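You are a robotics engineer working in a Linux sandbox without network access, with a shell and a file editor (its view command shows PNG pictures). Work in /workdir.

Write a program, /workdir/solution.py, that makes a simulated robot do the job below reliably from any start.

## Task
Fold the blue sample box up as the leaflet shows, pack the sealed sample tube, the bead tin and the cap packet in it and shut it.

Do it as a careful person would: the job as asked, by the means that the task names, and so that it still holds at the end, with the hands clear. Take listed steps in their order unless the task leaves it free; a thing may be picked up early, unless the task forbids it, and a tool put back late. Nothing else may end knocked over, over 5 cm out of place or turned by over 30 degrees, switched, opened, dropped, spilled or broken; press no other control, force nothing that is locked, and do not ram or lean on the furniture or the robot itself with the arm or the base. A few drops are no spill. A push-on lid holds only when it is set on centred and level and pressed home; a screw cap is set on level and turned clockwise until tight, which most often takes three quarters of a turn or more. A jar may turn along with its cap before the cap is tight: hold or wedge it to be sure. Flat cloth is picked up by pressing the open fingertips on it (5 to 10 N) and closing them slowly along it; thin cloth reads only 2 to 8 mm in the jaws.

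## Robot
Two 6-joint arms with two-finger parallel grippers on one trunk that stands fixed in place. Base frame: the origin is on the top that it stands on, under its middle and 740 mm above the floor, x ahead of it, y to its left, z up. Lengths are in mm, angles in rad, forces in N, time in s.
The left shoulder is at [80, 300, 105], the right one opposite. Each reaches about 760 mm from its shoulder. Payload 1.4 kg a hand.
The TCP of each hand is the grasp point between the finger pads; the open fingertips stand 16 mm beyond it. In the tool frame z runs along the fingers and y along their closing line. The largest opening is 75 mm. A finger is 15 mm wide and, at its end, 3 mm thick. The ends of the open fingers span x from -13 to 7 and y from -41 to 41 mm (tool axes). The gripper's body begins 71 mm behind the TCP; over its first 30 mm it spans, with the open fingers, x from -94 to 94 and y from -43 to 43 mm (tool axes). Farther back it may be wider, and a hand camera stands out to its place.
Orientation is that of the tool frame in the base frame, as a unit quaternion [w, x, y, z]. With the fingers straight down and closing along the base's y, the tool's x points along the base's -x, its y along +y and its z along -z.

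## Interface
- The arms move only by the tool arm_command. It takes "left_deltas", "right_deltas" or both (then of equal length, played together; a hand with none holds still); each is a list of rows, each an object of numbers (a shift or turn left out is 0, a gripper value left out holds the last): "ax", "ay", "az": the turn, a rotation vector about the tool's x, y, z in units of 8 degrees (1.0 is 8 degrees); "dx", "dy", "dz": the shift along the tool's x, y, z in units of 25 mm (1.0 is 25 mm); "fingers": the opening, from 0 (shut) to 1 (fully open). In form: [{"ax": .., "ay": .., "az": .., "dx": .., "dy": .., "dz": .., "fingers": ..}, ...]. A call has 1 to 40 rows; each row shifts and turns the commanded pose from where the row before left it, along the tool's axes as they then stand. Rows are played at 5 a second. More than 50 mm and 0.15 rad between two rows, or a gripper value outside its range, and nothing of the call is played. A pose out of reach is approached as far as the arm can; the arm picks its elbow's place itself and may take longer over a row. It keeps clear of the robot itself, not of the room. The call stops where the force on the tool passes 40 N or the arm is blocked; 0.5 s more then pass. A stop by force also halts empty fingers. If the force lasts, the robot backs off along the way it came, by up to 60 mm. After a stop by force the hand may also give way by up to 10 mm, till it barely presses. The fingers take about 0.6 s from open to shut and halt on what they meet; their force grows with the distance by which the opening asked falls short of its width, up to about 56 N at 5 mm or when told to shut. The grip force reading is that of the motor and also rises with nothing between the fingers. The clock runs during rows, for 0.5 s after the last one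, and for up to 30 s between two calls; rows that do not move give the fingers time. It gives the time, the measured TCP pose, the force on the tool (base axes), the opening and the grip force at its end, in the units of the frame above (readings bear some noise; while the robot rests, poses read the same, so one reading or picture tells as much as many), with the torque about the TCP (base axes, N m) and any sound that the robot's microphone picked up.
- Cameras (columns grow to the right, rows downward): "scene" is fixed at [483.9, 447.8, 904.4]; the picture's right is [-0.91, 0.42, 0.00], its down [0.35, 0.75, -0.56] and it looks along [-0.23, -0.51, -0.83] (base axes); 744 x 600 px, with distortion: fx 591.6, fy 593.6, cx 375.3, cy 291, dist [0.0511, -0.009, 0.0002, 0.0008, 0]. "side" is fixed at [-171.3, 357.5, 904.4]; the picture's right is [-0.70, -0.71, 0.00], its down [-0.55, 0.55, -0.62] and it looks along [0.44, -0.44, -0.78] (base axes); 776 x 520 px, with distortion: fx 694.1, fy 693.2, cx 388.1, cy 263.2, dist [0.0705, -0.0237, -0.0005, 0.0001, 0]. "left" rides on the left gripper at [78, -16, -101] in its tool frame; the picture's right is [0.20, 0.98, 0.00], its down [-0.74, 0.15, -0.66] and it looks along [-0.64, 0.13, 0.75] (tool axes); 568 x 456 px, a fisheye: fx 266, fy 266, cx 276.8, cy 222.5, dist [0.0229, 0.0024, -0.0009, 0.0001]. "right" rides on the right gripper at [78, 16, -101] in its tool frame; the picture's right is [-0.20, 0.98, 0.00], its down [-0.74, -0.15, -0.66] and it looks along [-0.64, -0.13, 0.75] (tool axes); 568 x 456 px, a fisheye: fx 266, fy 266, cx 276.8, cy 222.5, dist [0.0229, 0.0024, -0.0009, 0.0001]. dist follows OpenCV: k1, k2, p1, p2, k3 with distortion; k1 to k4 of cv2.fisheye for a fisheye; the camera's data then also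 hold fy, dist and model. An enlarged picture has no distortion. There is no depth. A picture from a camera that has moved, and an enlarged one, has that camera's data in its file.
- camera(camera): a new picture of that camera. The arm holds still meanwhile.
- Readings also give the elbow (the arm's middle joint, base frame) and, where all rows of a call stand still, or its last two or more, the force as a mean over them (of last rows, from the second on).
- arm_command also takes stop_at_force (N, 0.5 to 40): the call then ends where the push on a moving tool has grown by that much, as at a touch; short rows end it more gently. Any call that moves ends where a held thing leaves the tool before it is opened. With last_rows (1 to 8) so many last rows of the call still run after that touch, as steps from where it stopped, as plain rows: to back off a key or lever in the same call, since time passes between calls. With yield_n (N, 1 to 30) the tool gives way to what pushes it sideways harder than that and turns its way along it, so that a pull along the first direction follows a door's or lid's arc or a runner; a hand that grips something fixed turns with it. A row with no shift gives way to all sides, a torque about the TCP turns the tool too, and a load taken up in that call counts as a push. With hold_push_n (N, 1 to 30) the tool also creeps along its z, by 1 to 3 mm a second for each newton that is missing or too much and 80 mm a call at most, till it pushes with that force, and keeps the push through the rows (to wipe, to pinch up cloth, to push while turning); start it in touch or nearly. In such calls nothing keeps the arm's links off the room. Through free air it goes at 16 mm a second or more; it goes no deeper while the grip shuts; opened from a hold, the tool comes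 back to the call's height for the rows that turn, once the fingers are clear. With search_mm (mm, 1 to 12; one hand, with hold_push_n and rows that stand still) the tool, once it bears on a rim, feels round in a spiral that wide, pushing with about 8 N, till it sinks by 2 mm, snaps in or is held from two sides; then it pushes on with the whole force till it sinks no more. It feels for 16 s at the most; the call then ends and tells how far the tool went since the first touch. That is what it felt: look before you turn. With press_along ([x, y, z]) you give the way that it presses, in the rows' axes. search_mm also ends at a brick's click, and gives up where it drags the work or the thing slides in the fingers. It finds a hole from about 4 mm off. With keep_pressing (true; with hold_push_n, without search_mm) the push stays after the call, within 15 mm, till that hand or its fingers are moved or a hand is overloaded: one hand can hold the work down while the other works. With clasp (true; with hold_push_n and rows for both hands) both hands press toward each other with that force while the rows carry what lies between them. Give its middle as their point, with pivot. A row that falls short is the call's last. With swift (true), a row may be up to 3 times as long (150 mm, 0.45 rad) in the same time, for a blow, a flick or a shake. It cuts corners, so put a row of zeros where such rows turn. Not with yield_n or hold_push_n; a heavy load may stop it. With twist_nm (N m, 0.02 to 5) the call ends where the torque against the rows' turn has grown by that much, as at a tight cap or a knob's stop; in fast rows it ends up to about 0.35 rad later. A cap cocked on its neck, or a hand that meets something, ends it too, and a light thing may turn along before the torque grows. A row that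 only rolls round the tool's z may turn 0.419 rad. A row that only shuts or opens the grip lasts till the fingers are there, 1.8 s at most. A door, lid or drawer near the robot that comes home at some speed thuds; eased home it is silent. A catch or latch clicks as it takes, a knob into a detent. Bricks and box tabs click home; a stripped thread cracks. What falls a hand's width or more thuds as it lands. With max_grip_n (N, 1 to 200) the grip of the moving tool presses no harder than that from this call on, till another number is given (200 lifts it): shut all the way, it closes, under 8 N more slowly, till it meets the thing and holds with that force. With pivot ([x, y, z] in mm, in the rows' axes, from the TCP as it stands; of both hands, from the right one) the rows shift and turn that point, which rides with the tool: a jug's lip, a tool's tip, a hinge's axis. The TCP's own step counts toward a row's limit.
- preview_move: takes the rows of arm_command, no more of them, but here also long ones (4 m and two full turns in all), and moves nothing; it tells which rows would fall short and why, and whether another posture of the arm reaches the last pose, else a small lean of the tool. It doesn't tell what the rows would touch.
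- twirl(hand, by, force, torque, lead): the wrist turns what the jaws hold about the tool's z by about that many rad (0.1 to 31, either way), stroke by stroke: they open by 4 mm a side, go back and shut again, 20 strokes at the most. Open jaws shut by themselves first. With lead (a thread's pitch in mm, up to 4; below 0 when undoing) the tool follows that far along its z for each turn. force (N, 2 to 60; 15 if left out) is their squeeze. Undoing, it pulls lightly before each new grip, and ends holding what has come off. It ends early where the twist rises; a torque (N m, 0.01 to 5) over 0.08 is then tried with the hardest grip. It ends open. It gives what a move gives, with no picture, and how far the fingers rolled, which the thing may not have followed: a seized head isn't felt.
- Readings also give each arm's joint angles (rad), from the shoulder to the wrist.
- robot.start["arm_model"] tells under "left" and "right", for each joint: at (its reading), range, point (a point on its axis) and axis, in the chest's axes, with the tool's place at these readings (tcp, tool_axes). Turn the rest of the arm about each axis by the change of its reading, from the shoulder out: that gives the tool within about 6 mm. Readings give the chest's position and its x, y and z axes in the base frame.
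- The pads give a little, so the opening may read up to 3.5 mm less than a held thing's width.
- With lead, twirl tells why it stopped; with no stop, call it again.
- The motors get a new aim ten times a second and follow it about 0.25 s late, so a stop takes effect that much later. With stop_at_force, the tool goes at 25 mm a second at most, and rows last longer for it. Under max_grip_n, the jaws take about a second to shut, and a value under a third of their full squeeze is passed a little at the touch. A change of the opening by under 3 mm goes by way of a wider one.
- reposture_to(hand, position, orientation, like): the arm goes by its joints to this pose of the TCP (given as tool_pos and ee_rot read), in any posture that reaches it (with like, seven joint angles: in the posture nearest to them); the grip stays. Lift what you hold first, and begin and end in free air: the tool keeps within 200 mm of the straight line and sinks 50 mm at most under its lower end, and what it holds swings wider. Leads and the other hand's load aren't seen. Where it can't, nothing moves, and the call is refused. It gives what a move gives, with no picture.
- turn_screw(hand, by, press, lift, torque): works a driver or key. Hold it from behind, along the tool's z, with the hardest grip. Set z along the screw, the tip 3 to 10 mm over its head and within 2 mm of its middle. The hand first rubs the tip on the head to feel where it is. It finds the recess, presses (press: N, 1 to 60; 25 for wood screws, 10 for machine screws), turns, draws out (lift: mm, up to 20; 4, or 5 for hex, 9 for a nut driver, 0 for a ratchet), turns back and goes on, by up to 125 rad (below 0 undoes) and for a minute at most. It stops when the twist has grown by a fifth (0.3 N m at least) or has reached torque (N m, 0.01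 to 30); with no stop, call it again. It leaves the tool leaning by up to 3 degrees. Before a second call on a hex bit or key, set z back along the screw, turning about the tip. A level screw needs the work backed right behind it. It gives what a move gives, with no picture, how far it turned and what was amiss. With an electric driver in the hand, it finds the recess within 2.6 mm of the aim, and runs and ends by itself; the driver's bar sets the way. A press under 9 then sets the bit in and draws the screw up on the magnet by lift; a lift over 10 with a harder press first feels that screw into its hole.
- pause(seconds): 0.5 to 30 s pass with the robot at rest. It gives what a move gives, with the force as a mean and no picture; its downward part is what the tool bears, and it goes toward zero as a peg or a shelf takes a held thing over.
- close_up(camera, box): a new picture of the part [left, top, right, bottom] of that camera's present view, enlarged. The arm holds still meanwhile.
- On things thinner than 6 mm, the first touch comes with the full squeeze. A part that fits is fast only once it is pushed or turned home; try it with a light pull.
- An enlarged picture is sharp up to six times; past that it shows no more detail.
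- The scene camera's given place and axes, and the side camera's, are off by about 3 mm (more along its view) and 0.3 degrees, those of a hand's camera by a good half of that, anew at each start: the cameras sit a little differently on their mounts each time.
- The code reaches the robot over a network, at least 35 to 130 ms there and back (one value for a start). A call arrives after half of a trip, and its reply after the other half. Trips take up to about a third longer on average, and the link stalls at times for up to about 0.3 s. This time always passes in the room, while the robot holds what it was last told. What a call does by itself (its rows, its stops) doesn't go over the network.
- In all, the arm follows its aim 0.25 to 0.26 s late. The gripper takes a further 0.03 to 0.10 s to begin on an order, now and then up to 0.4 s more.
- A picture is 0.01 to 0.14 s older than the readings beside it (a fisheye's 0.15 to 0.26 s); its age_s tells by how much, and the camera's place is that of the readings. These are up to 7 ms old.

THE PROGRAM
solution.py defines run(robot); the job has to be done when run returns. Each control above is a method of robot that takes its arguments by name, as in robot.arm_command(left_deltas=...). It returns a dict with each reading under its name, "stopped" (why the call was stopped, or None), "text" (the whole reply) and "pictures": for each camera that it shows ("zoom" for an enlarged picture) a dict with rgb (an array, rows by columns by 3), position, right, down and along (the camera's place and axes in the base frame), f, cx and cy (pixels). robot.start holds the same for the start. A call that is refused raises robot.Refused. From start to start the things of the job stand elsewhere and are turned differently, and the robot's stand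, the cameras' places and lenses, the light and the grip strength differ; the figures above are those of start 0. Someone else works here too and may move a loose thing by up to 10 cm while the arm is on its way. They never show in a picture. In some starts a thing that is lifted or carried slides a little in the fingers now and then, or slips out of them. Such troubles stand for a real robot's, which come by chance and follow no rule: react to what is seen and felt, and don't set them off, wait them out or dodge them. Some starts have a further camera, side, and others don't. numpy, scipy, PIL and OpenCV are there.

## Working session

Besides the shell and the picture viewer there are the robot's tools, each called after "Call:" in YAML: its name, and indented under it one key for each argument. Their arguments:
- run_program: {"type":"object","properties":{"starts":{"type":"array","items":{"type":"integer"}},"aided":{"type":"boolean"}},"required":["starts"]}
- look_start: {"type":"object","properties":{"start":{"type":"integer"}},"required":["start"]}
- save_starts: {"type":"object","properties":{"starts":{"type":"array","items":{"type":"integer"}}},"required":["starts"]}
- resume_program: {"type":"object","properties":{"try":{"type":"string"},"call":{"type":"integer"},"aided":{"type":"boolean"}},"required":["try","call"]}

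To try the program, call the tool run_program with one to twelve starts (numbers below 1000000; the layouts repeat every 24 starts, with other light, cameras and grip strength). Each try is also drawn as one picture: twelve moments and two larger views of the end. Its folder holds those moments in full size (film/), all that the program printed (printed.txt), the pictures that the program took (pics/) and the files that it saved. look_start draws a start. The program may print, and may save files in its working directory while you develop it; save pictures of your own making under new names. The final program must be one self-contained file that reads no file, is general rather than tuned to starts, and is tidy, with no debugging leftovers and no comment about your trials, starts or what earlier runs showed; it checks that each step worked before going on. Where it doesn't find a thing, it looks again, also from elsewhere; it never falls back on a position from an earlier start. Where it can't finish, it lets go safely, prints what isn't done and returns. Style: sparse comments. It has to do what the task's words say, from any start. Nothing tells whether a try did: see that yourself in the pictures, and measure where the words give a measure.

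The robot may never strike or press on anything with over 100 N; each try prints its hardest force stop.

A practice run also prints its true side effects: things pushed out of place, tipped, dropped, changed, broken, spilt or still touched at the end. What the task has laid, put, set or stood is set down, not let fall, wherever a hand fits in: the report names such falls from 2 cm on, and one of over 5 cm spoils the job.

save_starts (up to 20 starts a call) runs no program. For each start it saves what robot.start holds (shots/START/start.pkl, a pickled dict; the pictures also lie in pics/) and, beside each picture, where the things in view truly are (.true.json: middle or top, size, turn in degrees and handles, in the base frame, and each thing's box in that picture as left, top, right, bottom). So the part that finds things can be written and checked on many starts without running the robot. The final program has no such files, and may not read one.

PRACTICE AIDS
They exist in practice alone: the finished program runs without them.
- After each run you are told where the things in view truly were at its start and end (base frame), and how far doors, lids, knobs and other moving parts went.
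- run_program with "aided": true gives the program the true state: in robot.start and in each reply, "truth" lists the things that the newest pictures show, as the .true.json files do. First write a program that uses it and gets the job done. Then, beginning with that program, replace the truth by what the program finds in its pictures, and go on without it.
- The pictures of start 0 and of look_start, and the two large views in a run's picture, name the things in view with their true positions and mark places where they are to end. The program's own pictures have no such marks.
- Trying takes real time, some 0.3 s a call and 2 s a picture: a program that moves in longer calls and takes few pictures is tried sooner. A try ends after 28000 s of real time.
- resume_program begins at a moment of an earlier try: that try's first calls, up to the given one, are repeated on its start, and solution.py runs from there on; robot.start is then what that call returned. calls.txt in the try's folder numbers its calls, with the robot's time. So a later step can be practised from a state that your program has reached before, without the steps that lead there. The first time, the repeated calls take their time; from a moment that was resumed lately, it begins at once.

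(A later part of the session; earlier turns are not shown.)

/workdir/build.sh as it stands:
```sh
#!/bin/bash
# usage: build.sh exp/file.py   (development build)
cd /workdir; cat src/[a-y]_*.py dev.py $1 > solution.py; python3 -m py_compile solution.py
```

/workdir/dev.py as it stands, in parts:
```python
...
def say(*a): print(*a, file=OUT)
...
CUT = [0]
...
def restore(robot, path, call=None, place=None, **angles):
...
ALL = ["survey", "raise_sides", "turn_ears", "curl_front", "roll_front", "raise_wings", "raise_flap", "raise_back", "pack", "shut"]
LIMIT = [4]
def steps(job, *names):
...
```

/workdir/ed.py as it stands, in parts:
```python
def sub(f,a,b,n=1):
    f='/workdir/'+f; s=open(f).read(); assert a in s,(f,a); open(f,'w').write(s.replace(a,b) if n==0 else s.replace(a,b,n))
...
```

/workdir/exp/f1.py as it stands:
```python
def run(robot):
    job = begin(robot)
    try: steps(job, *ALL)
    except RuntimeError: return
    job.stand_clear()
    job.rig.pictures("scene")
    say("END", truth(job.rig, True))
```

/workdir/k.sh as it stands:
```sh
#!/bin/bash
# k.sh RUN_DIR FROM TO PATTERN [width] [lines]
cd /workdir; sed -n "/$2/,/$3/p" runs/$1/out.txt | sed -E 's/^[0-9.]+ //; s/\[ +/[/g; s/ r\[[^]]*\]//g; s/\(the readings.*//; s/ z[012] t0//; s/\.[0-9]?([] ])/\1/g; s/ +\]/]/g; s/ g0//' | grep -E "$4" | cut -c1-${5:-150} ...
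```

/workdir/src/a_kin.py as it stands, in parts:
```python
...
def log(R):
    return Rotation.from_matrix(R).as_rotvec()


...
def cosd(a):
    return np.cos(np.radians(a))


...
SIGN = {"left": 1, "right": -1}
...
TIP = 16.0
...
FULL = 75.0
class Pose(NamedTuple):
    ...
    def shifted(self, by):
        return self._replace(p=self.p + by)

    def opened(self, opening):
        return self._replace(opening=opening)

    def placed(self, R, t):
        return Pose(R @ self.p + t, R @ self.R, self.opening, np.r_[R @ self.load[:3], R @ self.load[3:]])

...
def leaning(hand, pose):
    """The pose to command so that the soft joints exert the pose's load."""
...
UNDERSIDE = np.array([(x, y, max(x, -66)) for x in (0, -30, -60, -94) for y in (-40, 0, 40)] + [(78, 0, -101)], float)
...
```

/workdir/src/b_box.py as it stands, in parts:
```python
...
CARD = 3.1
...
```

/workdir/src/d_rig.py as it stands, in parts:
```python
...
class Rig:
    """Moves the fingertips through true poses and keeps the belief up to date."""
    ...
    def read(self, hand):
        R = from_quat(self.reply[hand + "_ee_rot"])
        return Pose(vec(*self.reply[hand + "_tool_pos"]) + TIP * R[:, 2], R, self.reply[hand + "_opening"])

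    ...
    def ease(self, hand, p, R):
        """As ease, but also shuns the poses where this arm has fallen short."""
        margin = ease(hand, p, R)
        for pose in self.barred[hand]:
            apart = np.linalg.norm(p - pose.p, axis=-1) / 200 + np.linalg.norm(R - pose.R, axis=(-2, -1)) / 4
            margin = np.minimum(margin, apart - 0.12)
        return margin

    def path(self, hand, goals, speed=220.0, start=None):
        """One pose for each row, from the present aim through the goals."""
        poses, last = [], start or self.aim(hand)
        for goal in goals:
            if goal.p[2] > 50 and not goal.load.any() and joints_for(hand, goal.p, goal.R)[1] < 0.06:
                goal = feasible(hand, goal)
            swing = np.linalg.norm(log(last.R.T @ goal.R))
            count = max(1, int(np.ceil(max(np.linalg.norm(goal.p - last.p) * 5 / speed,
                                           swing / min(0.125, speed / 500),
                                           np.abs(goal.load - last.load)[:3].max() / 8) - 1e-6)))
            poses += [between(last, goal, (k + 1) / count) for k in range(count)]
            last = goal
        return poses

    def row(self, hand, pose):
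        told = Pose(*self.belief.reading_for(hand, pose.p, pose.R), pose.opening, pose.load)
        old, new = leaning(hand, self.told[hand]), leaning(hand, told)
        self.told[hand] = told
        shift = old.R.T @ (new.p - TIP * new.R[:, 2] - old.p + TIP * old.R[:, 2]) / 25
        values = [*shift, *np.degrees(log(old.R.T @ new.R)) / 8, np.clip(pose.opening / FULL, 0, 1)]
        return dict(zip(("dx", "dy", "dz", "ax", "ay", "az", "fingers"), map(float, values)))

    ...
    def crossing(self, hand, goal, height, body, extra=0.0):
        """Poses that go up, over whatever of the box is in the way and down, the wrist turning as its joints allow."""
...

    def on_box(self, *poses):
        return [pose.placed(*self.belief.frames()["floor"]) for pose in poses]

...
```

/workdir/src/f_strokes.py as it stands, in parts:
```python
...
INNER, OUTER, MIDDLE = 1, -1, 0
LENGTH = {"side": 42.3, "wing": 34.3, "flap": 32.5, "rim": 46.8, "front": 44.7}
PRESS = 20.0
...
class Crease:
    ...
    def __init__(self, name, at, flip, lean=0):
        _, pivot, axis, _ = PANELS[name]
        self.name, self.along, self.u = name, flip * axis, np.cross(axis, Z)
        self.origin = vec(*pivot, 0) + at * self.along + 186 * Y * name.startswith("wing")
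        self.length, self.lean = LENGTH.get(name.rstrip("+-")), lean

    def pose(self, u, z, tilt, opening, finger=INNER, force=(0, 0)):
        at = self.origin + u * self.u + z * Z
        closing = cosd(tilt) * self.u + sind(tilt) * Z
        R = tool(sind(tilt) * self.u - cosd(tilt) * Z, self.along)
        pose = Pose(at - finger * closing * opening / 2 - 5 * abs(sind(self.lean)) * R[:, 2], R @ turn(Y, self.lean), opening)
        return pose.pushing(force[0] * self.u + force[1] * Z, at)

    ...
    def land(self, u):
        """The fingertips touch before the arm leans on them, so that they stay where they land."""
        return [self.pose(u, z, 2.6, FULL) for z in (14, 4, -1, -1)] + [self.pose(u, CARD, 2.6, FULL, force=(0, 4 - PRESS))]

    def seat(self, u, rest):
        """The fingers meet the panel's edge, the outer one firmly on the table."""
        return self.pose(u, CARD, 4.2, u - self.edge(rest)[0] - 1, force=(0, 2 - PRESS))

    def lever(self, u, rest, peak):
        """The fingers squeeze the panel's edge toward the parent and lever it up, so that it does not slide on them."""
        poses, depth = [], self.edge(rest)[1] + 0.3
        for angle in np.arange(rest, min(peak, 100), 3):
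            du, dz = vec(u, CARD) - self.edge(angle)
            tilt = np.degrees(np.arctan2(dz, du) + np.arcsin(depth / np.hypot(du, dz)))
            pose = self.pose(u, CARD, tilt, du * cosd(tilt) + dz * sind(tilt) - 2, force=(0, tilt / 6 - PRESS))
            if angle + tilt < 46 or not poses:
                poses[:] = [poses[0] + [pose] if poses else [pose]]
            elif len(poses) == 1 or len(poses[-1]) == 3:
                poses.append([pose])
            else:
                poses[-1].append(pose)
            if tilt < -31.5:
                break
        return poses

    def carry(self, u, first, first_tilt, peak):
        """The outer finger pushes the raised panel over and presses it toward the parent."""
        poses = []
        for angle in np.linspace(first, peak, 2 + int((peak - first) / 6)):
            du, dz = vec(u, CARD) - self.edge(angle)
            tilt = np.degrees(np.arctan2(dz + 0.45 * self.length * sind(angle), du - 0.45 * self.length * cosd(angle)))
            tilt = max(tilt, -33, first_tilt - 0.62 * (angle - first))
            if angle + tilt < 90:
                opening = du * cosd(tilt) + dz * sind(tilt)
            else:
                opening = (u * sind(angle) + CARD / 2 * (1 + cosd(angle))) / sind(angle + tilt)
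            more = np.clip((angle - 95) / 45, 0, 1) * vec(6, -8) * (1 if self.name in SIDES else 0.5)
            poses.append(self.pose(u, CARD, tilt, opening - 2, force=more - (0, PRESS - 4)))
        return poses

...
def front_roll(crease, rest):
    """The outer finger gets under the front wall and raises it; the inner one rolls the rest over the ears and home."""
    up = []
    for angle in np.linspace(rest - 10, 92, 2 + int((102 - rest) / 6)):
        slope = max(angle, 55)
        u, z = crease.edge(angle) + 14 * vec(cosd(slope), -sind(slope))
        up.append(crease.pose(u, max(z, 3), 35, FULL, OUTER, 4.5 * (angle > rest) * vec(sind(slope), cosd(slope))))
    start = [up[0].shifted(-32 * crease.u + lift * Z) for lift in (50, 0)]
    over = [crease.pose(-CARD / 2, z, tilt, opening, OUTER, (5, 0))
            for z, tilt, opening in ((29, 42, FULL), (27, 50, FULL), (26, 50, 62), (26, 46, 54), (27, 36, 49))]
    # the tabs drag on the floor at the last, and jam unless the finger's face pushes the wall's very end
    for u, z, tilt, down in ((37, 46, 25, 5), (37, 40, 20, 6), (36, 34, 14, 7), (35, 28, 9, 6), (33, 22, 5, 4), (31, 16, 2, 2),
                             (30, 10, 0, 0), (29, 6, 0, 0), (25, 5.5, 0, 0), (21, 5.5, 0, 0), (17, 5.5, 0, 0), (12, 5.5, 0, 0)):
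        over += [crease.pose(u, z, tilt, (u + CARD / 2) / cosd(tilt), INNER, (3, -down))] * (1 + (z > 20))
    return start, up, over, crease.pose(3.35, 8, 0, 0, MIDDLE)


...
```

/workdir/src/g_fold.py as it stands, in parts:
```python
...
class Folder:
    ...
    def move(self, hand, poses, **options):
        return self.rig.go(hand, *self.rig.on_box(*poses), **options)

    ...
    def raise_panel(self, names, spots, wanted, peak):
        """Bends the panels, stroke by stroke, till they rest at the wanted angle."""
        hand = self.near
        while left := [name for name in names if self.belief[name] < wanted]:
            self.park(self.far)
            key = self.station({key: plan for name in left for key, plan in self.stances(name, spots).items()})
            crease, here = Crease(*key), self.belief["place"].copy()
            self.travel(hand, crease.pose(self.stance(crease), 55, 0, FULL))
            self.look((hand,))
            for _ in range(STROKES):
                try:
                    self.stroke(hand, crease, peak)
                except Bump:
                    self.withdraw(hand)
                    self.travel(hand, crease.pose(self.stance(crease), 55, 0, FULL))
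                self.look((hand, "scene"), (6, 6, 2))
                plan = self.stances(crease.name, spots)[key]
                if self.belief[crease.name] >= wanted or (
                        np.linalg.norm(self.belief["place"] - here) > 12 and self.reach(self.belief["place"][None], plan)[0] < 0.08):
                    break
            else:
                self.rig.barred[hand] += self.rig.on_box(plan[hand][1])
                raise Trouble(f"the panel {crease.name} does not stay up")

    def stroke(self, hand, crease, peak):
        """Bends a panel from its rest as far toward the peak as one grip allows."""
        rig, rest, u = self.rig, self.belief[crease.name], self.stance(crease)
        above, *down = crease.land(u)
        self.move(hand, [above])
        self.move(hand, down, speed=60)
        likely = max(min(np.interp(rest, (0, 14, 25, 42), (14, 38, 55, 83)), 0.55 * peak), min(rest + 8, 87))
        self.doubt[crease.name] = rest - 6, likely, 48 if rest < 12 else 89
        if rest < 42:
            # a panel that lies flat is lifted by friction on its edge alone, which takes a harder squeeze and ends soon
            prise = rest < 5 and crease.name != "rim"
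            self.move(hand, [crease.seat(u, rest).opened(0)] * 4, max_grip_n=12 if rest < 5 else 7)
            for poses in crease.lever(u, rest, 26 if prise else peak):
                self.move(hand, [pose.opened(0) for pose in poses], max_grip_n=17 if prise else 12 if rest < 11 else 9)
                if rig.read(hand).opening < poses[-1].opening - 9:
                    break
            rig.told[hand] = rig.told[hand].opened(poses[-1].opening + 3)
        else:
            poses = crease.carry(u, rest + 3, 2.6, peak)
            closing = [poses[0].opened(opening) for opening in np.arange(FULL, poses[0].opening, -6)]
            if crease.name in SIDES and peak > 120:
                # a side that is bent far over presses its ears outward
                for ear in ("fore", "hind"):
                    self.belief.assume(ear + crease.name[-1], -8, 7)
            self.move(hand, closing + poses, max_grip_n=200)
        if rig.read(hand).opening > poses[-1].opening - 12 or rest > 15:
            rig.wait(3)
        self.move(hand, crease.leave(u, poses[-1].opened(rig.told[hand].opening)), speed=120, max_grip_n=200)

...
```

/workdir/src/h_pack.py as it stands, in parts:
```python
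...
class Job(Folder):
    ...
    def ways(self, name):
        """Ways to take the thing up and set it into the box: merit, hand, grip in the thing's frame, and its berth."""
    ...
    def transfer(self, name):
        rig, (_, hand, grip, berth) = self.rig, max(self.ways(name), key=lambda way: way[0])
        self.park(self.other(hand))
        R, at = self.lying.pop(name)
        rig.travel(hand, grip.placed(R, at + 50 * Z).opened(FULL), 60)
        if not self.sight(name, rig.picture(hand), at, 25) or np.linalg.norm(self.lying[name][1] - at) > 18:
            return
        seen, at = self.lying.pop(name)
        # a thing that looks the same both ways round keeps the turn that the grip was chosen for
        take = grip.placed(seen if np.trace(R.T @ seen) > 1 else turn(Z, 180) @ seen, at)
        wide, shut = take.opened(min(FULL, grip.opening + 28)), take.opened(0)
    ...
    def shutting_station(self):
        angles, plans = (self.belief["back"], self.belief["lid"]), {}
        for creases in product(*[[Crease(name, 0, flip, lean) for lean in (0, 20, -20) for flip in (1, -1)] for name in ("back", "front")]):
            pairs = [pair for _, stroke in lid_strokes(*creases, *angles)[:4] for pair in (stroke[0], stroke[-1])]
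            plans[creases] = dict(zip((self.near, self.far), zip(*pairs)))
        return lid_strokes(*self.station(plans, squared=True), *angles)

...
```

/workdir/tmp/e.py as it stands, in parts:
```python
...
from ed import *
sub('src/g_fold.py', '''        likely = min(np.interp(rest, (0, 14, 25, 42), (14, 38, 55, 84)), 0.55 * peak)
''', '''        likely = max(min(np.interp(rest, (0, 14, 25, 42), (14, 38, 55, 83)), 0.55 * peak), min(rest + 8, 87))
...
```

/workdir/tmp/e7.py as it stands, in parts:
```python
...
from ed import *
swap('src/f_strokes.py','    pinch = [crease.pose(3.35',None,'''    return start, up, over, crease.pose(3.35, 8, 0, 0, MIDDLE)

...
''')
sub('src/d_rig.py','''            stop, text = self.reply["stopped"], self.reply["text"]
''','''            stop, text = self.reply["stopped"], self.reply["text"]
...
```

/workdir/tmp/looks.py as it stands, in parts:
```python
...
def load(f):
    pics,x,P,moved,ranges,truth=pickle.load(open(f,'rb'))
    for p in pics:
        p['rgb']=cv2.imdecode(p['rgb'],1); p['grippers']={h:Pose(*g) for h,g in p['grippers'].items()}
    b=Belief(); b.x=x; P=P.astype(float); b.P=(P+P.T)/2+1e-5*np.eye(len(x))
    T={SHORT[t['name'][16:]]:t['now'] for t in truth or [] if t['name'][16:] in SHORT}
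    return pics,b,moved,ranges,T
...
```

```bash
cd /workdir && cat ed.py && python3 - <<'E'
from ed import *
sub("src/f_strokes.py", '''        self.length, self.lean = LENGTH.get(name.rstrip("+-")), lean
''', '''        self.length, self.lean, self.press = LENGTH.get(name.rstrip("+-")), lean, PRESS
''')
s=open("src/f_strokes.py").read()
s=s.replace("force=(0, 4 - PRESS)","force=(0, 4 - self.press)").replace("force=(0, 2 - PRESS)","force=(0, 2 - self.press)").replace("tilt / 6 - PRESS","tilt / 6 - self.press").replace("(0, PRESS - 4)","(0, self.press - 4)")
s=s.replace('''((29, 42, FULL), (27, 50, FULL), (26, 50, 62), (26, 46, 54), (27, 36, 49))]''','''((29, 42, FULL), (27, 50, FULL), (26, 52, 62), (26, 50, 52), (27, 42, 44))]''')
s=s.replace('''((37, 46, 25, 5), (37, 40, 20, 6), (36, 34, 14, 7), (35, 28, 9, 6), (33, 22, 5, 4), (31, 16, 2, 2),
                             (30, 10, 0, 0), (29, 6, 0, 0), (25, 5.5, 0, 0), (21, 5.5, 0, 0), (17, 5.5, 0, 0), (12, 5.5, 0, 0)):''','''((31, 46, 29, 6), (31, 40, 23, 7), (30, 34, 16, 8), (29, 28, 10, 7), (27, 22, 5, 5), (26, 16, 2, 3),
                             (26, 10, 0, 1), (26, 6, 0, 0), (24, 5.5, 0, 0), (21, 5.5, 0, 0), (17, 5.5, 0, 0), (12, 5.5, 0, 0)):''')
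open("src/f_strokes.py","w").write(s)
sub("src/g_fold.py", '''                    self.stroke(hand, crease, peak)
                except Bump:
''', '''                    self.stroke(hand, crease, peak)
                    crease.press = PRESS
                except Bump:
                    crease.press = max(crease.press - 4, 12)
''')
sub("src/g_fold.py", '''            for poses in crease.lever(u, rest, 26 if prise else peak):
                self.move(hand, [pose.opened(0) for pose in poses], max_grip_n=17 if prise else 12 if rest < 11 else 9)
''', '''            for poses in crease.lever(u, rest, 26 if prise else peak):
                # the flap holds the lid shut by springing back, so it must not be bent far over
                least = u if crease.name == "flap" and poses[-1].opening < u + 18 else 0
                self.move(hand, [pose.opened(least) for pose in poses], max_grip_n=17 if prise else 12 if rest < 11 else 9)
''')
sub("src/h_pack.py", '''angles, plans = (self.belief["back"], self.belief["lid"]), {}''', '''angles, plans = (min(self.belief["back"], 48), min(self.belief["lid"], 28)), {}''')
sub("src/d_rig.py", '''    def on_box(self''', '''    def reaches(self, hand, goal):
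        """Asks the robot whether the hand could come down on a pose."""
        before = self.told[hand]
        rows = [self.row(hand, pose) for pose in self.crossing(hand, goal.shifted(50 * Z), 60, UNDERSIDE)[::-3][::-1] + [goal]]
        self.told[hand] = before
        try:
            text = self.robot.preview_move(**{hand + "_deltas": rows})["text"]
        except self.robot.Refused:
            return True
        return "other arm" in text or not re.search(rf"fall short: row [\\d, ]*\\b{len(rows)} \\(", text)

    def on_box(self''')
sub("src/h_pack.py", '''        rig, (_, hand, grip, berth) = self.rig, max(self.ways(name), key=lambda way: way[0])
''', '''        rig, ways = self.rig, sorted(self.ways(name), key=lambda way: -way[0])[:40]
        _, hand, grip, berth = next((way for way in ways if rig.reaches(way[1], way[2].placed(*self.lying[name]))), ways[0])
''')
E
cat >> dev.py <<'E'
def auto(robot, *paths):
    def off(path):
        told = pickle.load(open("/workdir/runs/" + path + ".pkl", "rb"))[2]
        return sum(np.linalg.norm(told[h][0] - TIP * told[h][1][:, 2] - robot.start[h + "_tool_pos"]) for h in SIGN)
    path = min(paths, key=off); say("AUTO", path, [round(off(p)) for p in paths])
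    return restore(robot, path), path
_reaches = Rig.reaches
def reaches(rig, hand, goal):
    r = _reaches(rig, hand, goal); say("   reaches", hand, goal.p, "margin %.2f" % rig.ease(hand, goal.p, goal.R), goal.R[:, 0], goal.R[:, 2], r); return r
Rig.reaches = reaches
E
cat > exp/r3.py <<'E'
def run(robot):
    job, path = auto(robot, "075_start38/curl_front", "075_start44/curl_front", "075_start28/raise_back", "075_start33/raise_wings")
    LIMIT[0] = 1
    if "curl" in path:
        CUT[0] = 4
        steps(job, "roll_front")
    elif "back" in path:
        LIMIT[0] = 3
        steps(job, "pack", "shut")
    else:
        steps(job, "raise_flap", "raise_back", "shut")
E
./build.sh exp/r3.py; grep -h "SAVED" runs/075_start33/out.txt | cut -c1-40
```

```text
def sub(f,a,b,n=1):
    f='/workdir/'+f; s=open(f).read(); assert a in s,(f,a); open(f,'w').write(s.replace(a,b) if n==0 else s.replace(a,b,n))
def swap(f,first,nxt,new):
    """replace from marker `first` up to marker `nxt` (None = end of file)"""
    f='/workdir/'+f; s=open(f).read(); a=s.index(first); b=s.index(nxt,a+1) if nxt else len(s); open(f,'w').write(s[:a]+new+s[b:])
SAVED survey call 23 box 269 -196 -176 z
SAVED raise_sides call 97 box 311 -169 1
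SAVED turn_ears call 152 box 319 -131 18
SAVED curl_front call 179 box 318 -128 1
SAVED roll_front call 191 box 318 -128 1
SAVED raise_wings call 262 box 306 -124 
SAVED raise_flap call 290 box 304 -127 -
SAVED raise_back call 311 box 311 -108 -
SAVED pack call 357 box 312 -107 -180 z2
```

Call:
resume_program:
  try: "075_start38"
  call: 210
  aided: true

```text
start 38: the program crashed; ended at 400 s after 16 calls; force stops 0; side effects: sample box is still touched; sample box front is still touched; picture: runs/076_start38/film.png
truly, at the start (base frame, mm): blue sample box middle [201.0, -184.0, 2.0], turned -2.0 degrees; sealed sample tube middle [368.0, 276.0, 21.0], turned -70.0 degrees; blue sample box inside top [201.0, -182.0, 3.0], turned -2.0 degrees; bead tin middle [263.0, 282.0, 18.0], turned -70.0 degrees; cap packet middle [292.0, 203.0, 18.0], turned -66.0 degrees; sample board middle [320.0, 258.0, 7.0], turned -70.0 degrees; blue sample box right front ear middle [300.0, -281.0, 2.0], turned to -0.0 degrees (shut 90.0, open 0.0); blue sample box right side middle [304.0, -188.0, 2.0], turned to 0.0 degrees (shut 90.0, open 0.0); blue sample box wall top middle [197.0, -299.0, 2.0], turned to -0.0 degrees (shut 90.0, open 0.0); blue sample box front wall middle [198.0, -274.0, 2.0], turned to -0.0 degrees (shut 90.0, open 0.0); blue sample box inner wall middle [196.0, -324.0, 2.0], turned to 0.0 degrees (shut 90.0, open 0.0); blue sample box right back ear middle [308.0, -98.0, 2.0], turned to 0.0 degrees (shut 90.0, open 0.0); blue sample box back wall middle [205.0, -93.0, 2.0], turned to -0.0 degrees (shut 90.0, open 0.0); green wiping cloth middle [292.0, -568.0, 19.0], its own corners [[317.0, -637.0, 1.0], [380.0, -557.0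, 19.0], [342.0, -530.0, 19.0], [229.0, -650.0, 1.0]], 28% lying open; blue sample box lid flap middle [212.0, 73.0, 2.0], turned to 0.0 degrees (shut 90.0, open 0.0); blue sample box right lid wing middle [302.0, -9.0, 2.0], turned to 0.0 degrees (shut 90.0, open 0.0)
truly, at the end (base frame, mm): blue sample box middle [303.0, -78.0, 1.0], turned -179.0 degrees; sealed sample tube middle [368.0, 276.0, 21.0], turned -70.0 degrees; blue sample box inside top [304.0, -80.0, 3.0], turned -179.0 degrees; bead tin middle [263.0, 282.0, 18.0], turned -70.0 degrees; cap packet middle [292.0, 203.0, 18.0], turned -66.0 degrees; blue sample box wall top middle [303.0, -14.0, 46.0], turned to 61.9 degrees (shut 90.0, open 0.0); blue sample box inner wall middle [303.0, -37.0, 55.0], turned to 4.5 degrees (shut 90.0, open 0.0); blue sample box front wall middle [303.0, -10.0, 23.0], turned to 91.8 degrees (shut 90.0, open 0.0); blue sample box back wall middle [305.0, -169.0, 2.0], turned to 0.2 degrees (shut 90.0, open 0.0); blue sample box right front ear middle [244.0, -20.0, 26.0], turned to 103.1 degrees (shut 90.0, open 0.0); blue sample box left back ear middle [364.0, -143.0, 26.0], turned to 90.1 degrees (shut 90.0, open 0.0); blue sample box right back ear middle [244.0, -145.0, 26.0], turned to 89.3 degrees (shut 90.0, open 0.0); blue sample box left front ear middle [361.0, -18.0, 26.0], turned to 103.1 degrees (shut 90.0, open 0.0); blue sample box left side middle [388.0, -77.0, 23.0], turned to 82.6 degrees (shut 90.0, open 0.0); blue sample box right side middle [219.0, -79.0, 23.0], turned to 82.1 degrees (shut 90.0, open 0.0); blue sample box lid middle [306.0, -255.0, 2.0], turned to -0.1 degrees (shut 90.0, open 0.0)
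truly, parts that move: blue sample box right front ear turns from 90 (shut) to 0 (open) degrees: -0 at the start, -23.3 to 144.8 on the way, 103.1 at the end; blue sample box right side turns from 90 (shut) to 0 (open) degrees: 0 at the start, 0 to 144.6 on the way, 82.1 at the end; blue sample box wall top turns from 90 (shut) to 0 (open) degrees: -0 at the start, -0.1 to 125.6 on the way, 61.9 at the end; blue sample box front wall turns from 90 (shut) to 0 (open) degrees: -0 at the start, -0.2 to 91.8 on the way, 91.8 at the end; blue sample box inner wall turns from 90 (shut) to 0 (open) degrees: 0 at the start, 0 to 16 on the way, 4.5 at the end; blue sample box right back ear turns from 90 (shut) to 0 (open) degrees: 0 at the start, -23.3 to 156.4 on the way, 89.3 at the end; blue sample box back wall turns from 90 (shut) to 0 (open) degrees: -0 at the start, -0.3 to 0.3 on the way, 0.2 at the end; blue sample box lid flap turns from 90 (shut) to 0 (open) degrees: 0 at the start, 0 to 0 on the way, -0 at the end
Traceback (most recent call last):
  File "solution.py", line 1939, in step
    try: return getattr(job, name)()
                ~~~~~~~~~~~~~~~~~~^^
  File "solution.py", line 1636, in roll_front
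    self.move(hand, over, speed=60)
    ~~~~~~~~~^^^^^^^^^^^^^^^^^^^^^^
  File "solution.py", line 1225, in move
    return self.rig.go(hand, *self.rig.on_box(*poses), **options)
           ~~~~~~~~~~~^^^^^^^^^^^^^^^^^^^^^^^^^^^^^^^^^^^^^^^^^^^
  File "solution.py", line 763, in go
    return self.play({hand: self.path(hand, goals, speed)}, **options)
           ~~~~~~~~~^^^^^^^^^^^^^^^^^^^^^^^^^^^^^^^^^^^^^^^^^^^^^^^^^^
  File "solution.py", line 1888, in play
    try: _play(rig, {h: p[first:first + k] or p[-1:] for h, p in paths.items()}, **o)
         ~~~~~^^^^^^^^^^^^^^^^^^^^^^^^^^^^^^^^^^^^^^^^^^^^^^^^^^^^^^^^^^^^^^^^^^^^^^^
  File "solution.py", line 737, in play
    raise Trouble(str(refusal)) from None
<run_path>.Trouble: row 1 steps farther than a row can; nothing moved

During handling of the above exception, another exception occurred:

Traceback (most recent call last):
  File "solution.py", line 1996, in run
    steps(job, "roll_front")
    ~~~~~^^^^^^^^^^^^^^^^^^^
  File "solution.py", line 1944, in steps
    job.persist(step); save(job, name)
    ~~~~~~~~~~~^^^^^^
  File "solution.py", line 1353, in persist
    return step()
  File "solution.py", line 1942, in step
    if len(fails) >= LIMIT[0]: raise RuntimeError("giving up")
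                               ^^^^^^^^^^^^^^^^^^^^^^^^^^^^^^^
RuntimeError: giving up
```

Call:
resume_program:
  try: "075_start44"
  call: 227
  aided: true

```text
start 44: the program crashed; ended at 440 s after 22 calls; force stops 3, the hardest at 40 N; side effects: sample box is still touched; sample box front is still touched; sample box inner is still touched; picture: runs/077_start44/film.png
truly, at the start (base frame, mm): blue sample box middle [228.0, -243.0, 2.0], turned -142.0 degrees; sealed sample tube middle [283.0, 31.0, 21.0], turned -111.0 degrees; blue sample box inside top [229.0, -244.0, 3.0], turned -142.0 degrees; bead tin middle [209.0, 104.0, 18.0], turned -111.0 degrees; cap packet middle [179.0, 26.0, 18.0], turned -107.0 degrees; blue sample box left lid wing middle [412.0, -326.0, 2.0], turned to 0.0 degrees (shut 90.0, open 0.0); blue sample box left back ear middle [365.0, -250.0, 2.0], turned to 0.0 degrees (shut 90.0, open 0.0); blue sample box lid middle [337.0, -382.0, 2.0], turned to 0.0 degrees (shut 90.0, open 0.0); blue sample box back wall middle [284.0, -314.0, 2.0], turned to -0.0 degrees (shut 90.0, open 0.0); blue sample box lid flap middle [387.0, -445.0, 2.0], turned to 0.0 degrees (shut 90.0, open 0.0); blue sample box left side middle [309.0, -179.0, 2.0], turned to 0.0 degrees (shut 90.0, open 0.0); blue sample box right lid wing middle [266.0, -441.0, 2.0], turned to 0.0 degrees (shut 90.0, open 0.0); blue sample box right back ear middle [203.0, -377.0, 2.0], turned to 0.0 degrees (shut 90.0, open 0.0); blue sample box left front ear middle [252.0, -106.0, 2.0], turned to -0.0 degrees (shut 90.0, open 0.0); blue sample box right side middle [147.0, -307.0, 2.0], turned to 0.0 degrees (shut 90.0, open 0.0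); blue sample box front wall middle [172.0, -172.0, 2.0], turned to -0.0 degrees (shut 90.0, open 0.0)
truly, at the end (base frame, mm): blue sample box middle [320.0, -184.0, 1.0], turned 165.0 degrees; sealed sample tube middle [278.0, 40.0, 21.0], turned -111.0 degrees; blue sample box inside top [320.0, -185.0, 3.0], turned 165.0 degrees; bead tin middle [204.0, 114.0, 18.0], turned -111.0 degrees; cap packet middle [174.0, 36.0, 18.0], turned -107.0 degrees; blue sample box inner wall middle [338.0, -119.0, 44.0], turned to 11.2 degrees (shut 90.0, open 0.0); blue sample box wall top middle [344.0, -96.0, 38.0], turned to 101.6 degrees (shut 90.0, open 0.0); blue sample box front wall middle [342.0, -105.0, 19.0], turned to 54.2 degrees (shut 90.0, open 0.0); blue sample box right front ear middle [284.0, -109.0, 24.0], turned to 95.5 degrees (shut 90.0, open 0.0); blue sample box back wall middle [297.0, -271.0, 1.0], turned to 0.2 degrees (shut 90.0, open 0.0); blue sample box right back ear middle [248.0, -231.0, 23.0], turned to 94.1 degrees (shut 90.0, open 0.0); blue sample box left back ear middle [359.0, -262.0, 23.0], turned to 91.2 degrees (shut 90.0, open 0.0); blue sample box left front ear middle [390.0, -136.0, 23.0], turned to 93.2 degrees (shut 90.0, open 0.0); blue sample box right side middle [241.0, -163.0, 23.0], turned to 88.9 degrees (shut 90.0, open 0.0); blue sample box left side middle [399.0, -205.0, 23.0], turned to 89.4 degrees (shut 90.0, open 0.0); blue sample box lid middle [275.0, -354.0, 2.0], turned to 0.1 degrees (shut 90.0, open 0.0)
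truly, parts that move: blue sample box left lid wing turns from 90 (shut) to 0 (open) degrees: 0 at the start, 0 to 0.3 on the way, 0.3 at the end; blue sample box left back ear turns from 90 (shut) to 0 (open) degrees: 0 at the start, -20 to 160 on the way, 91.2 at the end; blue sample box lid turns from 90 (shut) to 0 (open) degrees: 0 at the start, -0.2 to 0.9 on the way, 0.1 at the end; blue sample box back wall turns from 90 (shut) to 0 (open) degrees: -0 at the start, -0.5 to 0.2 on the way, 0.2 at the end; blue sample box lid flap turns from 90 (shut) to 0 (open) degrees: 0 at the start, 0 to 0 on the way, -0 at the end; blue sample box left side turns from 90 (shut) to 0 (open) degrees: 0 at the start, 0 to 143.3 on the way, 89.4 at the end; blue sample box right lid wing turns from 90 (shut) to 0 (open) degrees: 0 at the start, 0 to 0.3 on the way, 0.3 at the end; blue sample box right back ear turns from 90 (shut) to 0 (open) degrees: 0 at the start, -23.5 to 165.1 on the way, 94.1 at the end
Traceback (most recent call last):
  File "solution.py", line 1939, in step
    try: return getattr(job, name)()
                ~~~~~~~~~~~~~~~~~~^^
  File "solution.py", line 1636, in roll_front
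    self.move(hand, over, speed=60)
    ~~~~~~~~~^^^^^^^^^^^^^^^^^^^^^^
  File "solution.py", line 1225, in move
    return self.rig.go(hand, *self.rig.on_box(*poses), **options)
           ~~~~~~~~~~~^^^^^^^^^^^^^^^^^^^^^^^^^^^^^^^^^^^^^^^^^^^
  File "solution.py", line 763, in go
    return self.play({hand: self.path(hand, goals, speed)}, **options)
           ~~~~~~~~~^^^^^^^^^^^^^^^^^^^^^^^^^^^^^^^^^^^^^^^^^^^^^^^^^^
  File "solution.py", line 1888, in play
    try: _play(rig, {h: p[first:first + k] or p[-1:] for h, p in paths.items()}, **o)
         ~~~~~^^^^^^^^^^^^^^^^^^^^^^^^^^^^^^^^^^^^^^^^^^^^^^^^^^^^^^^^^^^^^^^^^^^^^^^
  File "solution.py", line 737, in play
    raise Trouble(str(refusal)) from None
<run_path>.Trouble: row 1 steps farther than a row can; nothing moved

During handling of the above exception, another exception occurred:

Traceback (most recent call last):
  File "solution.py", line 1996, in run
    steps(job, "roll_front")
    ~~~~~^^^^^^^^^^^^^^^^^^^
  File "solution.py", line 1944, in steps
    job.persist(step); save(job, name)
    ~~~~~~~~~~~^^^^^^
  File "solution.py", line 1353, in persist
    return step()
  File "solution.py", line 1942, in step
    if len(fails) >= LIMIT[0]: raise RuntimeError("giving up")
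                               ^^^^^^^^^^^^^^^^^^^^^^^^^^^^^^^
RuntimeError: giving up
```

```bash
cd /workdir; for d in $(ls -d runs/* | tail -2); do ./k.sh $(basename $d) "AUTO" "xxxx" "roll_front:|SAVED|station|TROU" 200 22; done
```

```text
station [('front', 1, 0)] 0.2s [300 -72 180] margin 0.26 crowd 2
#216 roll_front:1630 |l [8 -107 75] d[-0 -0 0] F[1 -1 1] o75  
#218 roll_front:1633 |l [8 -108 25] d[-1 -1 1] F[0 -1 1] o75  
#219 roll_front:1634 |l [9 -75 25] d[0 -1 0] F[1 -1 1] o75  
#220 roll_front:1634 |l [6 -59 45] d[-2 7 9] F[2 -1 -1] o75 front=48  
#221 roll_front:1634 |l [6 -51 54] d[-2 4 6] F[1 -3 -3] o75 front=67 fore+=85  
#222 roll_front:1634 |l [6 -43 57] d[-2 1 4] F[0 -4 -1] o75 g1 rim=68 front=81 fore+=91 fore-=89 side+=81  
#223 roll_front:1634 |l [7 -37 57] d[-1 0 3] F[0 -5 1] o75 rim=62 front=92 fore+=103 fore-=101  
#224 roll_front:1636 |l [7 -44 60] d[-1 1 4] F[-1 -1 1] o75  
#225 roll_front:1636 |l [8 -51 46] d[-0 2 4] F[3 -6 -1] o44 g2 box 303 -78 -179 fore-=103  
#226 roll_front:1636 |l [8 -51 46] d[-0 2 4] F[3 -6 -1] o44 g2  
TROUBLE roll_front row 1 steps farther than a row can; nothing moved
station [('front', 1, -15)] 34.1s [322 -183 -195] margin 0.13 crowd 26
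#240 roll_front:1630 |l [11 -103 80] d[2 0 0] F[-1 1 1] o74  
#242 roll_front:1633 |l [12 -103 31] d[3 1 1] F[0 -1 0] o74  
#243 roll_front:1634 |l [13 -69 33] d[4 1 -0] F[1 -1 0] o74  
#244 roll_front:1634 |l [11 -50 53] d[2 9 6] F[1 -2 -1] o74 g1 front=69 fore-=85 side-=80  
#245 roll_front:1634 |l [11 -42 56] d[2 5 3] F[0 -4 -1] o74 g2 front=83 fore+=88 fore-=88  
#246 roll_front:1634 |l [11 -37 55] d[2 1 0] F[2 -8 3] o74 g2 rim=52 front=91 fore+=98 fore-=100  
#247 roll_front:1636 |l [11 -45 56] d[2 2 -0] F[0 -6 2] o74 g1  
#248 roll_front:1636 |l [12 -61 37] d[3 -6 -5] F[5 -16 5] o46 g16 box 320 -184 165 inner=11 rim=102 front=54 fore+=96 fore-=93 side+=89 side-=89  
#249 roll_front:1636 |l [12 -61 37] d[3 -6 -5] F[5 -16 5] o46 g16  
TROUBLE roll_front row 1 steps farther than a row can; nothing moved
```

```bash
cd /workdir && python3 - <<'E'
from ed import *
sub("src/f_strokes.py", '''((29, 42, FULL), (27, 50, FULL), (26, 52, 62), (26, 50, 52), (27, 42, 44))]''','''((29, 42, FULL), (29, 52, FULL), (29, 59, FULL), (29, 59, 64), (29, 59, 53))]''')
sub("src/f_strokes.py", '''((31, 46, 29, 6), (31, 40, 23, 7), (30, 34, 16, 8), (29, 28, 10, 7), (27, 22, 5, 5), (26, 16, 2, 3),
                             (26, 10, 0, 1), (26, 6, 0, 0), (24, 5.5, 0, 0), (21, 5.5, 0, 0), (17, 5.5, 0, 0), (12, 5.5, 0, 0)):
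        over += [crease.pose(u, z, tilt, (u + CARD / 2) / cosd(tilt), INNER, (3, -down))] * (1 + (z > 20))''','''((26, 65, 53, 2), (27, 56, 44, 4), (29, 47, 32, 6), (30, 40, 23, 7), (30, 34, 16, 8), (29, 28, 10, 7),
                             (27, 22, 5, 5), (26, 16, 2, 3), (26, 10, 0, 1), (26, 6, 0, 0), (24, 5.5, 0, 0), (21, 5.5, 0, 0),
                             (17, 5.5, 0, 0), (12, 5.5, 0, 0)):
        over += [crease.pose(u, z, tilt, (u + CARD / 2) / cosd(tilt), INNER, (3, -down))] * (1 + (20 < z < 45))''')
sub("src/d_rig.py", '''            swing = np.linalg.norm(log(last.R.T @ goal.R))
            count = max(1, int(np.ceil(max(np.linalg.norm(goal.p - last.p) * 5 / speed,
                                           swing / min(0.125, speed / 500),
''', '''            swing = np.linalg.norm(log(last.R.T @ goal.R))
            told_swing = np.linalg.norm(log(leaning(hand, last).R.T @ leaning(hand, goal).R))
            count = max(1, int(np.ceil(max(np.linalg.norm(goal.p - last.p) * 5 / speed,
                                           swing / min(0.125, speed / 500), told_swing / 0.135,
''')
sub("dev.py", '''                if len(fails) >= LIMIT[0]: raise RuntimeError("giving up")''', '''                if len(fails) >= LIMIT[0]: raise RuntimeError("giving up") from None''')
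E
cat > exp/r3.py <<'E'
def run(robot):
    job, path = auto(robot, "075_start38/curl_front", "075_start44/curl_front")
    LIMIT[0] = 1
    CUT[0] = 5
    with suppress(RuntimeError): steps(job, "roll_front")
E
./build.sh exp/r3.py
```

```text
(no output)
```

Call:
resume_program:
  try: "075_start38"
  call: 210
  aided: true

```text
start 38: the program ran to its end; ended at 417 s after 24 calls; force stops 0; side effects: none; picture: runs/078_start38/film.png
truly, at the start (base frame, mm): blue sample box middle [201.0, -184.0, 2.0], turned -2.0 degrees; sealed sample tube middle [368.0, 276.0, 21.0], turned -70.0 degrees; blue sample box inside top [201.0, -182.0, 3.0], turned -2.0 degrees; bead tin middle [263.0, 282.0, 18.0], turned -70.0 degrees; cap packet middle [292.0, 203.0, 18.0], turned -66.0 degrees; sample board middle [320.0, 258.0, 7.0], turned -70.0 degrees; blue sample box right front ear middle [300.0, -281.0, 2.0], turned to -0.0 degrees (shut 90.0, open 0.0); blue sample box right side middle [304.0, -188.0, 2.0], turned to 0.0 degrees (shut 90.0, open 0.0); blue sample box wall top middle [197.0, -299.0, 2.0], turned to -0.0 degrees (shut 90.0, open 0.0); blue sample box front wall middle [198.0, -274.0, 2.0], turned to -0.0 degrees (shut 90.0, open 0.0); blue sample box inner wall middle [196.0, -324.0, 2.0], turned to 0.0 degrees (shut 90.0, open 0.0); blue sample box right back ear middle [308.0, -98.0, 2.0], turned to 0.0 degrees (shut 90.0, open 0.0); blue sample box back wall middle [205.0, -93.0, 2.0], turned to -0.0 degrees (shut 90.0, open 0.0); green wiping cloth middle [292.0, -568.0, 19.0], its own corners [[317.0, -637.0, 1.0], [380.0, -557.0, 19.0], [342.0, -530.0, 19.0], [229.0, -650.0, 1.0]], 28% lying open; blue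 sample box lid flap middle [212.0, 73.0, 2.0], turned to 0.0 degrees (shut 90.0, open 0.0); blue sample box right lid wing middle [302.0, -9.0, 2.0], turned to 0.0 degrees (shut 90.0, open 0.0)
truly, at the end (base frame, mm): blue sample box middle [304.0, -78.0, 2.0], turned -179.0 degrees; sealed sample tube middle [368.0, 276.0, 21.0], turned -70.0 degrees; blue sample box inside top [304.0, -80.0, 3.0], turned -179.0 degrees; bead tin middle [263.0, 282.0, 18.0], turned -70.0 degrees; cap packet middle [292.0, 203.0, 18.0], turned -66.0 degrees; blue sample box wall top middle [303.0, -12.0, 45.0], turned to 83.3 degrees (shut 90.0, open 0.0); blue sample box inner wall middle [303.0, -16.0, 24.0], turned to 95.7 degrees (shut 90.0, open 0.0); blue sample box front wall middle [303.0, -9.0, 23.0], turned to 89.3 degrees (shut 90.0, open 0.0); blue sample box back wall middle [305.0, -169.0, 2.0], turned to 0.1 degrees (shut 90.0, open 0.0); blue sample box right front ear middle [248.0, -13.0, 24.0], turned to 89.5 degrees (shut 90.0, open 0.0); blue sample box left back ear middle [362.0, -143.0, 23.0], turned to 90.1 degrees (shut 90.0, open 0.0); blue sample box right back ear middle [247.0, -145.0, 23.0], turned to 89.3 degrees (shut 90.0, open 0.0); blue sample box left front ear middle [358.0, -12.0, 24.0], turned to 89.5 degrees (shut 90.0, open 0.0); blue sample box right side middle [222.0, -79.0, 23.0], turned to 88.7 degrees (shut 90.0, open 0.0); blue sample box lid middle [305.0, -255.0, 2.0], turned to -0.2 degrees (shut 90.0, open 0.0); blue sample box left side middle [386.0, -77.0, 23.0], turned to 88.7 degrees (shut 90.0, open 0.0)
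truly, parts that move: blue sample box right front ear turns from 90 (shut) to 0 (open) degrees: -0 at the start, -0 to 101.2 on the way, 89.5 at the end; blue sample box right side turns from 90 (shut) to 0 (open) degrees: 0 at the start, 0 to 90.2 on the way, 88.7 at the end; blue sample box wall top turns from 90 (shut) to 0 (open) degrees: -0 at the start, -0 to 98.2 on the way, 83.3 at the end; blue sample box front wall turns from 90 (shut) to 0 (open) degrees: -0 at the start, -0 to 90.1 on the way, 89.3 at the end; blue sample box inner wall turns from 90 (shut) to 0 (open) degrees: 0 at the start, 0 to 108.2 on the way, 95.7 at the end; blue sample box right back ear turns from 90 (shut) to 0 (open) degrees: 0 at the start, 0 to 89.4 on the way, 89.3 at the end; blue sample box back wall turns from 90 (shut) to 0 (open) degrees: -0 at the start, -0 to 0.2 on the way, 0.1 at the end; blue sample box lid flap turns from 90 (shut) to 0 (open) degrees: 0 at the start, 0 to 0 on the way, 0 at the end
```

Call:
resume_program:
  try: "075_start44"
  call: 227
  aided: true

```text
start 44: the program ran to its end; ended at 475 s after 36 calls; force stops 0; side effects: none; picture: runs/079_start44/film.png
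truly, at the start (base frame, mm): blue sample box middle [228.0, -243.0, 2.0], turned -142.0 degrees; sealed sample tube middle [283.0, 31.0, 21.0], turned -111.0 degrees; blue sample box inside top [229.0, -244.0, 3.0], turned -142.0 degrees; bead tin middle [209.0, 104.0, 18.0], turned -111.0 degrees; cap packet middle [179.0, 26.0, 18.0], turned -107.0 degrees; blue sample box left lid wing middle [412.0, -326.0, 2.0], turned to 0.0 degrees (shut 90.0, open 0.0); blue sample box left back ear middle [365.0, -250.0, 2.0], turned to 0.0 degrees (shut 90.0, open 0.0); blue sample box lid middle [337.0, -382.0, 2.0], turned to 0.0 degrees (shut 90.0, open 0.0); blue sample box back wall middle [284.0, -314.0, 2.0], turned to -0.0 degrees (shut 90.0, open 0.0); blue sample box lid flap middle [387.0, -445.0, 2.0], turned to 0.0 degrees (shut 90.0, open 0.0); blue sample box left side middle [309.0, -179.0, 2.0], turned to 0.0 degrees (shut 90.0, open 0.0); blue sample box right lid wing middle [266.0, -441.0, 2.0], turned to 0.0 degrees (shut 90.0, open 0.0); blue sample box right back ear middle [203.0, -377.0, 2.0], turned to 0.0 degrees (shut 90.0, open 0.0); blue sample box left front ear middle [252.0, -106.0, 2.0], turned to -0.0 degrees (shut 90.0, open 0.0); blue sample box right side middle [147.0, -307.0, 2.0], turned to 0.0 degrees (shut 90.0, open 0.0); blue sample box front wall middle [172.0, -172.0, 2.0], turned to -0.0 degrees (shut 90.0, open 0.0)
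truly, at the end (base frame, mm): blue sample box middle [320.0, -181.0, 2.0], turned 165.0 degrees; sealed sample tube middle [278.0, 40.0, 21.0], turned -111.0 degrees; blue sample box inside top [319.0, -183.0, 3.0], turned 165.0 degrees; bead tin middle [204.0, 114.0, 18.0], turned -111.0 degrees; cap packet middle [174.0, 36.0, 18.0], turned -107.0 degrees; blue sample box wall top middle [337.0, -117.0, 45.0], turned to 79.8 degrees (shut 90.0, open 0.0); blue sample box inner wall middle [336.0, -121.0, 25.0], turned to 99.1 degrees (shut 90.0, open 0.0); blue sample box front wall middle [338.0, -114.0, 23.0], turned to 89.4 degrees (shut 90.0, open 0.0); blue sample box back wall middle [296.0, -269.0, 2.0], turned to 0.0 degrees (shut 90.0, open 0.0); blue sample box right back ear middle [247.0, -228.0, 23.0], turned to 94.0 degrees (shut 90.0, open 0.0); blue sample box right front ear middle [284.0, -103.0, 24.0], turned to 89.5 degrees (shut 90.0, open 0.0); blue sample box left back ear middle [358.0, -259.0, 23.0], turned to 91.1 degrees (shut 90.0, open 0.0); blue sample box left front ear middle [390.0, -132.0, 24.0], turned to 89.5 degrees (shut 90.0, open 0.0); blue sample box right side middle [241.0, -160.0, 23.0], turned to 88.7 degrees (shut 90.0, open 0.0); blue sample box lid middle [274.0, -351.0, 2.0], turned to -0.0 degrees (shut 90.0, open 0.0); blue sample box left side middle [399.0, -202.0, 23.0], turned to 88.7 degrees (shut 90.0, open 0.0)
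truly, parts that move: blue sample box left lid wing turns from 90 (shut) to 0 (open) degrees: 0 at the start, 0 to 0.3 on the way, 0.3 at the end; blue sample box left back ear turns from 90 (shut) to 0 (open) degrees: 0 at the start, 0 to 91.2 on the way, 91.1 at the end; blue sample box lid turns from 90 (shut) to 0 (open) degrees: 0 at the start, -0.1 to 0 on the way, -0 at the end; blue sample box back wall turns from 90 (shut) to 0 (open) degrees: -0 at the start, -0 to 0.2 on the way, 0 at the end; blue sample box lid flap turns from 90 (shut) to 0 (open) degrees: 0 at the start, 0 to 0 on the way, 0 at the end; blue sample box left side turns from 90 (shut) to 0 (open) degrees: 0 at the start, 0 to 90.1 on the way, 88.7 at the end; blue sample box right lid wing turns from 90 (shut) to 0 (open) degrees: 0 at the start, 0 to 0.3 on the way, 0.3 at the end; blue sample box right back ear turns from 90 (shut) to 0 (open) degrees: 0 at the start, 0 to 94.1 on the way, 94 at the end
```

```bash
cd /workdir; for d in $(ls -d runs/* | tail -2); do ./k.sh $(basename $d) "AUTO" "xxxx" "roll_front:|SAVED|station|TROU" 200 26 | tail -n +6; done
```

```text
#221 roll_front:1636 |l [6 -45 56] d[-2 2 4] F[1 -3 -1] o75 front=76 fore+=87 fore-=87 side+=81  
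#222 roll_front:1636 |l [6 -37 57] d[-2 0 3] F[0 -5 1] o75 rim=63 front=90 fore+=101 fore-=99  
#223 roll_front:1638 |l [7 -48 61] d[-1 1 1] F[-1 -3 -1] o75 front=87 fore+=95 fore-=94  
#224 roll_front:1638 |l [8 -58 45] d[-0 -1 -1] F[0 -3 1] o45 rim=65 front=82 fore+=88 fore-=88 side+=83  
#225 roll_front:1638 |l [9 -55 31] d[0 -0 -3] F[2 -3 1] o35 g1 rim=97 inner=11 front=88 fore+=92 fore-=92 side-=90 side+=90  
#226 roll_front:1638 |l [8 -53 25] d[-0 0 -4] F[1 -2 5] o33 g3 inner=28  
#227 roll_front:1638 |l [9 -54 17] d[0 2 1] F[0 1 2] o30 g5 inner=48 fore+=90 fore-=90  
#228 roll_front:1638 |l [9 -57 12] d[0 3 7] F[-1 -4 10] o20 g17 inner=76 rim=86  
#229 roll_front:1638 |l [9 -59 12] d[0 4 7] F[-2 -4 10] o15 g21 inner=95 front=90 rim=74 side-=88 side+=88  
#230 roll_front:1642 |l [9 -64 12] d[0 1 4] F[-2 1 6] o8 g44 inner=108 rim=72  
#231 roll_front:1642 |l [9 -64 10] d[0 1 2] F[0 0 -1] o9 g3 inner=97 rim=83  ['heard: click, click']
#232 roll_front:1643 |l [10 -66 22] d[1 -1 0] F[0 1 0] o59 inner=96  
#233 roll_front:1643 |l [10 -66 62] d[1 -1 -0] F[0 0 0] o59  
SAVED roll_front call 234 box 304 -78 -179 rim=83 inner=96 front=89 fore+=90 hind-=90 hind+=89 fore-=90 side+=89 side-=89 
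#245 roll_front:1636 |l [11 -37 55] d[2 1 0] F[1 -8 2] o74 g2 rim=52 front=92 fore+=100 fore-=100  
#246 roll_front:1638 |l [12 -48 58] d[3 1 -1] F[0 -6 1] o74 g1  
#247 roll_front:1638 |l [12 -56 45] d[3 1 -2] F[0 -5 4] o46 rim=55 inner=3 fore+=104  
#248 roll_front:1638 |l [13 -55 37] d[4 0 0] F[0 -9 15] o33 g2 rim=53 inner=48 fore+=99 fore-=98 side-=84  
#249 roll_front:1638 |l [16 -54 18] d[7 0 -12] F[0 -1 2] o32 g1 inner=42 front=89 rim=96 fore+=91 fore-=91 side+=90 side-=90  
#250 roll_front:1638 |l [15 -55 14] d[6 1 -2] F[1 -3 5] o27 g3 inner=53 fore+=90 fore-=90  
#251 roll_front:1638 |l [15 -58 11] d[6 2 4] F[1 -5 5] o20 g20 inner=82 front=91 rim=81  
#253 roll_front:1638 |r [6 22 1] d[6 -2 -5] F[2 -2 23] o30 box 320 -180 165 inner=102 rim=70 fore+=91 fore-=91 side+=88 side-=88  
#254 roll_front:1638 |l [15 -65 10] d[6 -1 3] F[4 -6 5] o14 g8  
#254 roll_front:1638 |l [15 -65 10] d[6 -1 3] F[4 -6 5] o14 g8  
#255 roll_front:1642 |l [14 -69 10] d[5 -4 1] F[0 0 6] o8 g39 inner=108 rim=72  
#256 roll_front:1642 |l [13 -69 9] d[4 -3 0] F[0 -1 1] o9 g2 inner=102 rim=78 fore+=90 fore-=90  
#257 roll_front:1642 |l [13 -68 9] d[4 -3 0] F[2 -2 1] o8 g31  
#258 roll_front:1642 |l [13 -68 9] d[4 -3 0] F[2 -2 1] o8 g31  
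#259 roll_front:1642 |l [13 -68 9] d[4 -3 0] F[1 -1 0] o8 g31  
#260 roll_front:1642 |l [12 -68 9] d[3 -2 -0] F[0 1 2] o9 g3 inner=100 rim=80  ['heard: click, click']
#261 roll_front:1643 |l [8 -63 20] d[-0 2 -2] F[3 -1 -1] o60  
#262 roll_front:1643 |l [7 -62 63] d[0 0 0] F[0 -1 -1] o60  
SAVED roll_front call 263 box 320 -181 165 rim=80 inner=99 front=89 hind+=94 fore+=90 hind-=91 fore-=90 side+=89 side-=89 
```

```bash
cd /workdir && sed -i 's/^LIMIT = \[4\]/LIMIT = [5]/' dev.py && ./build.sh exp/f1.py
```

```text
(no output)
```

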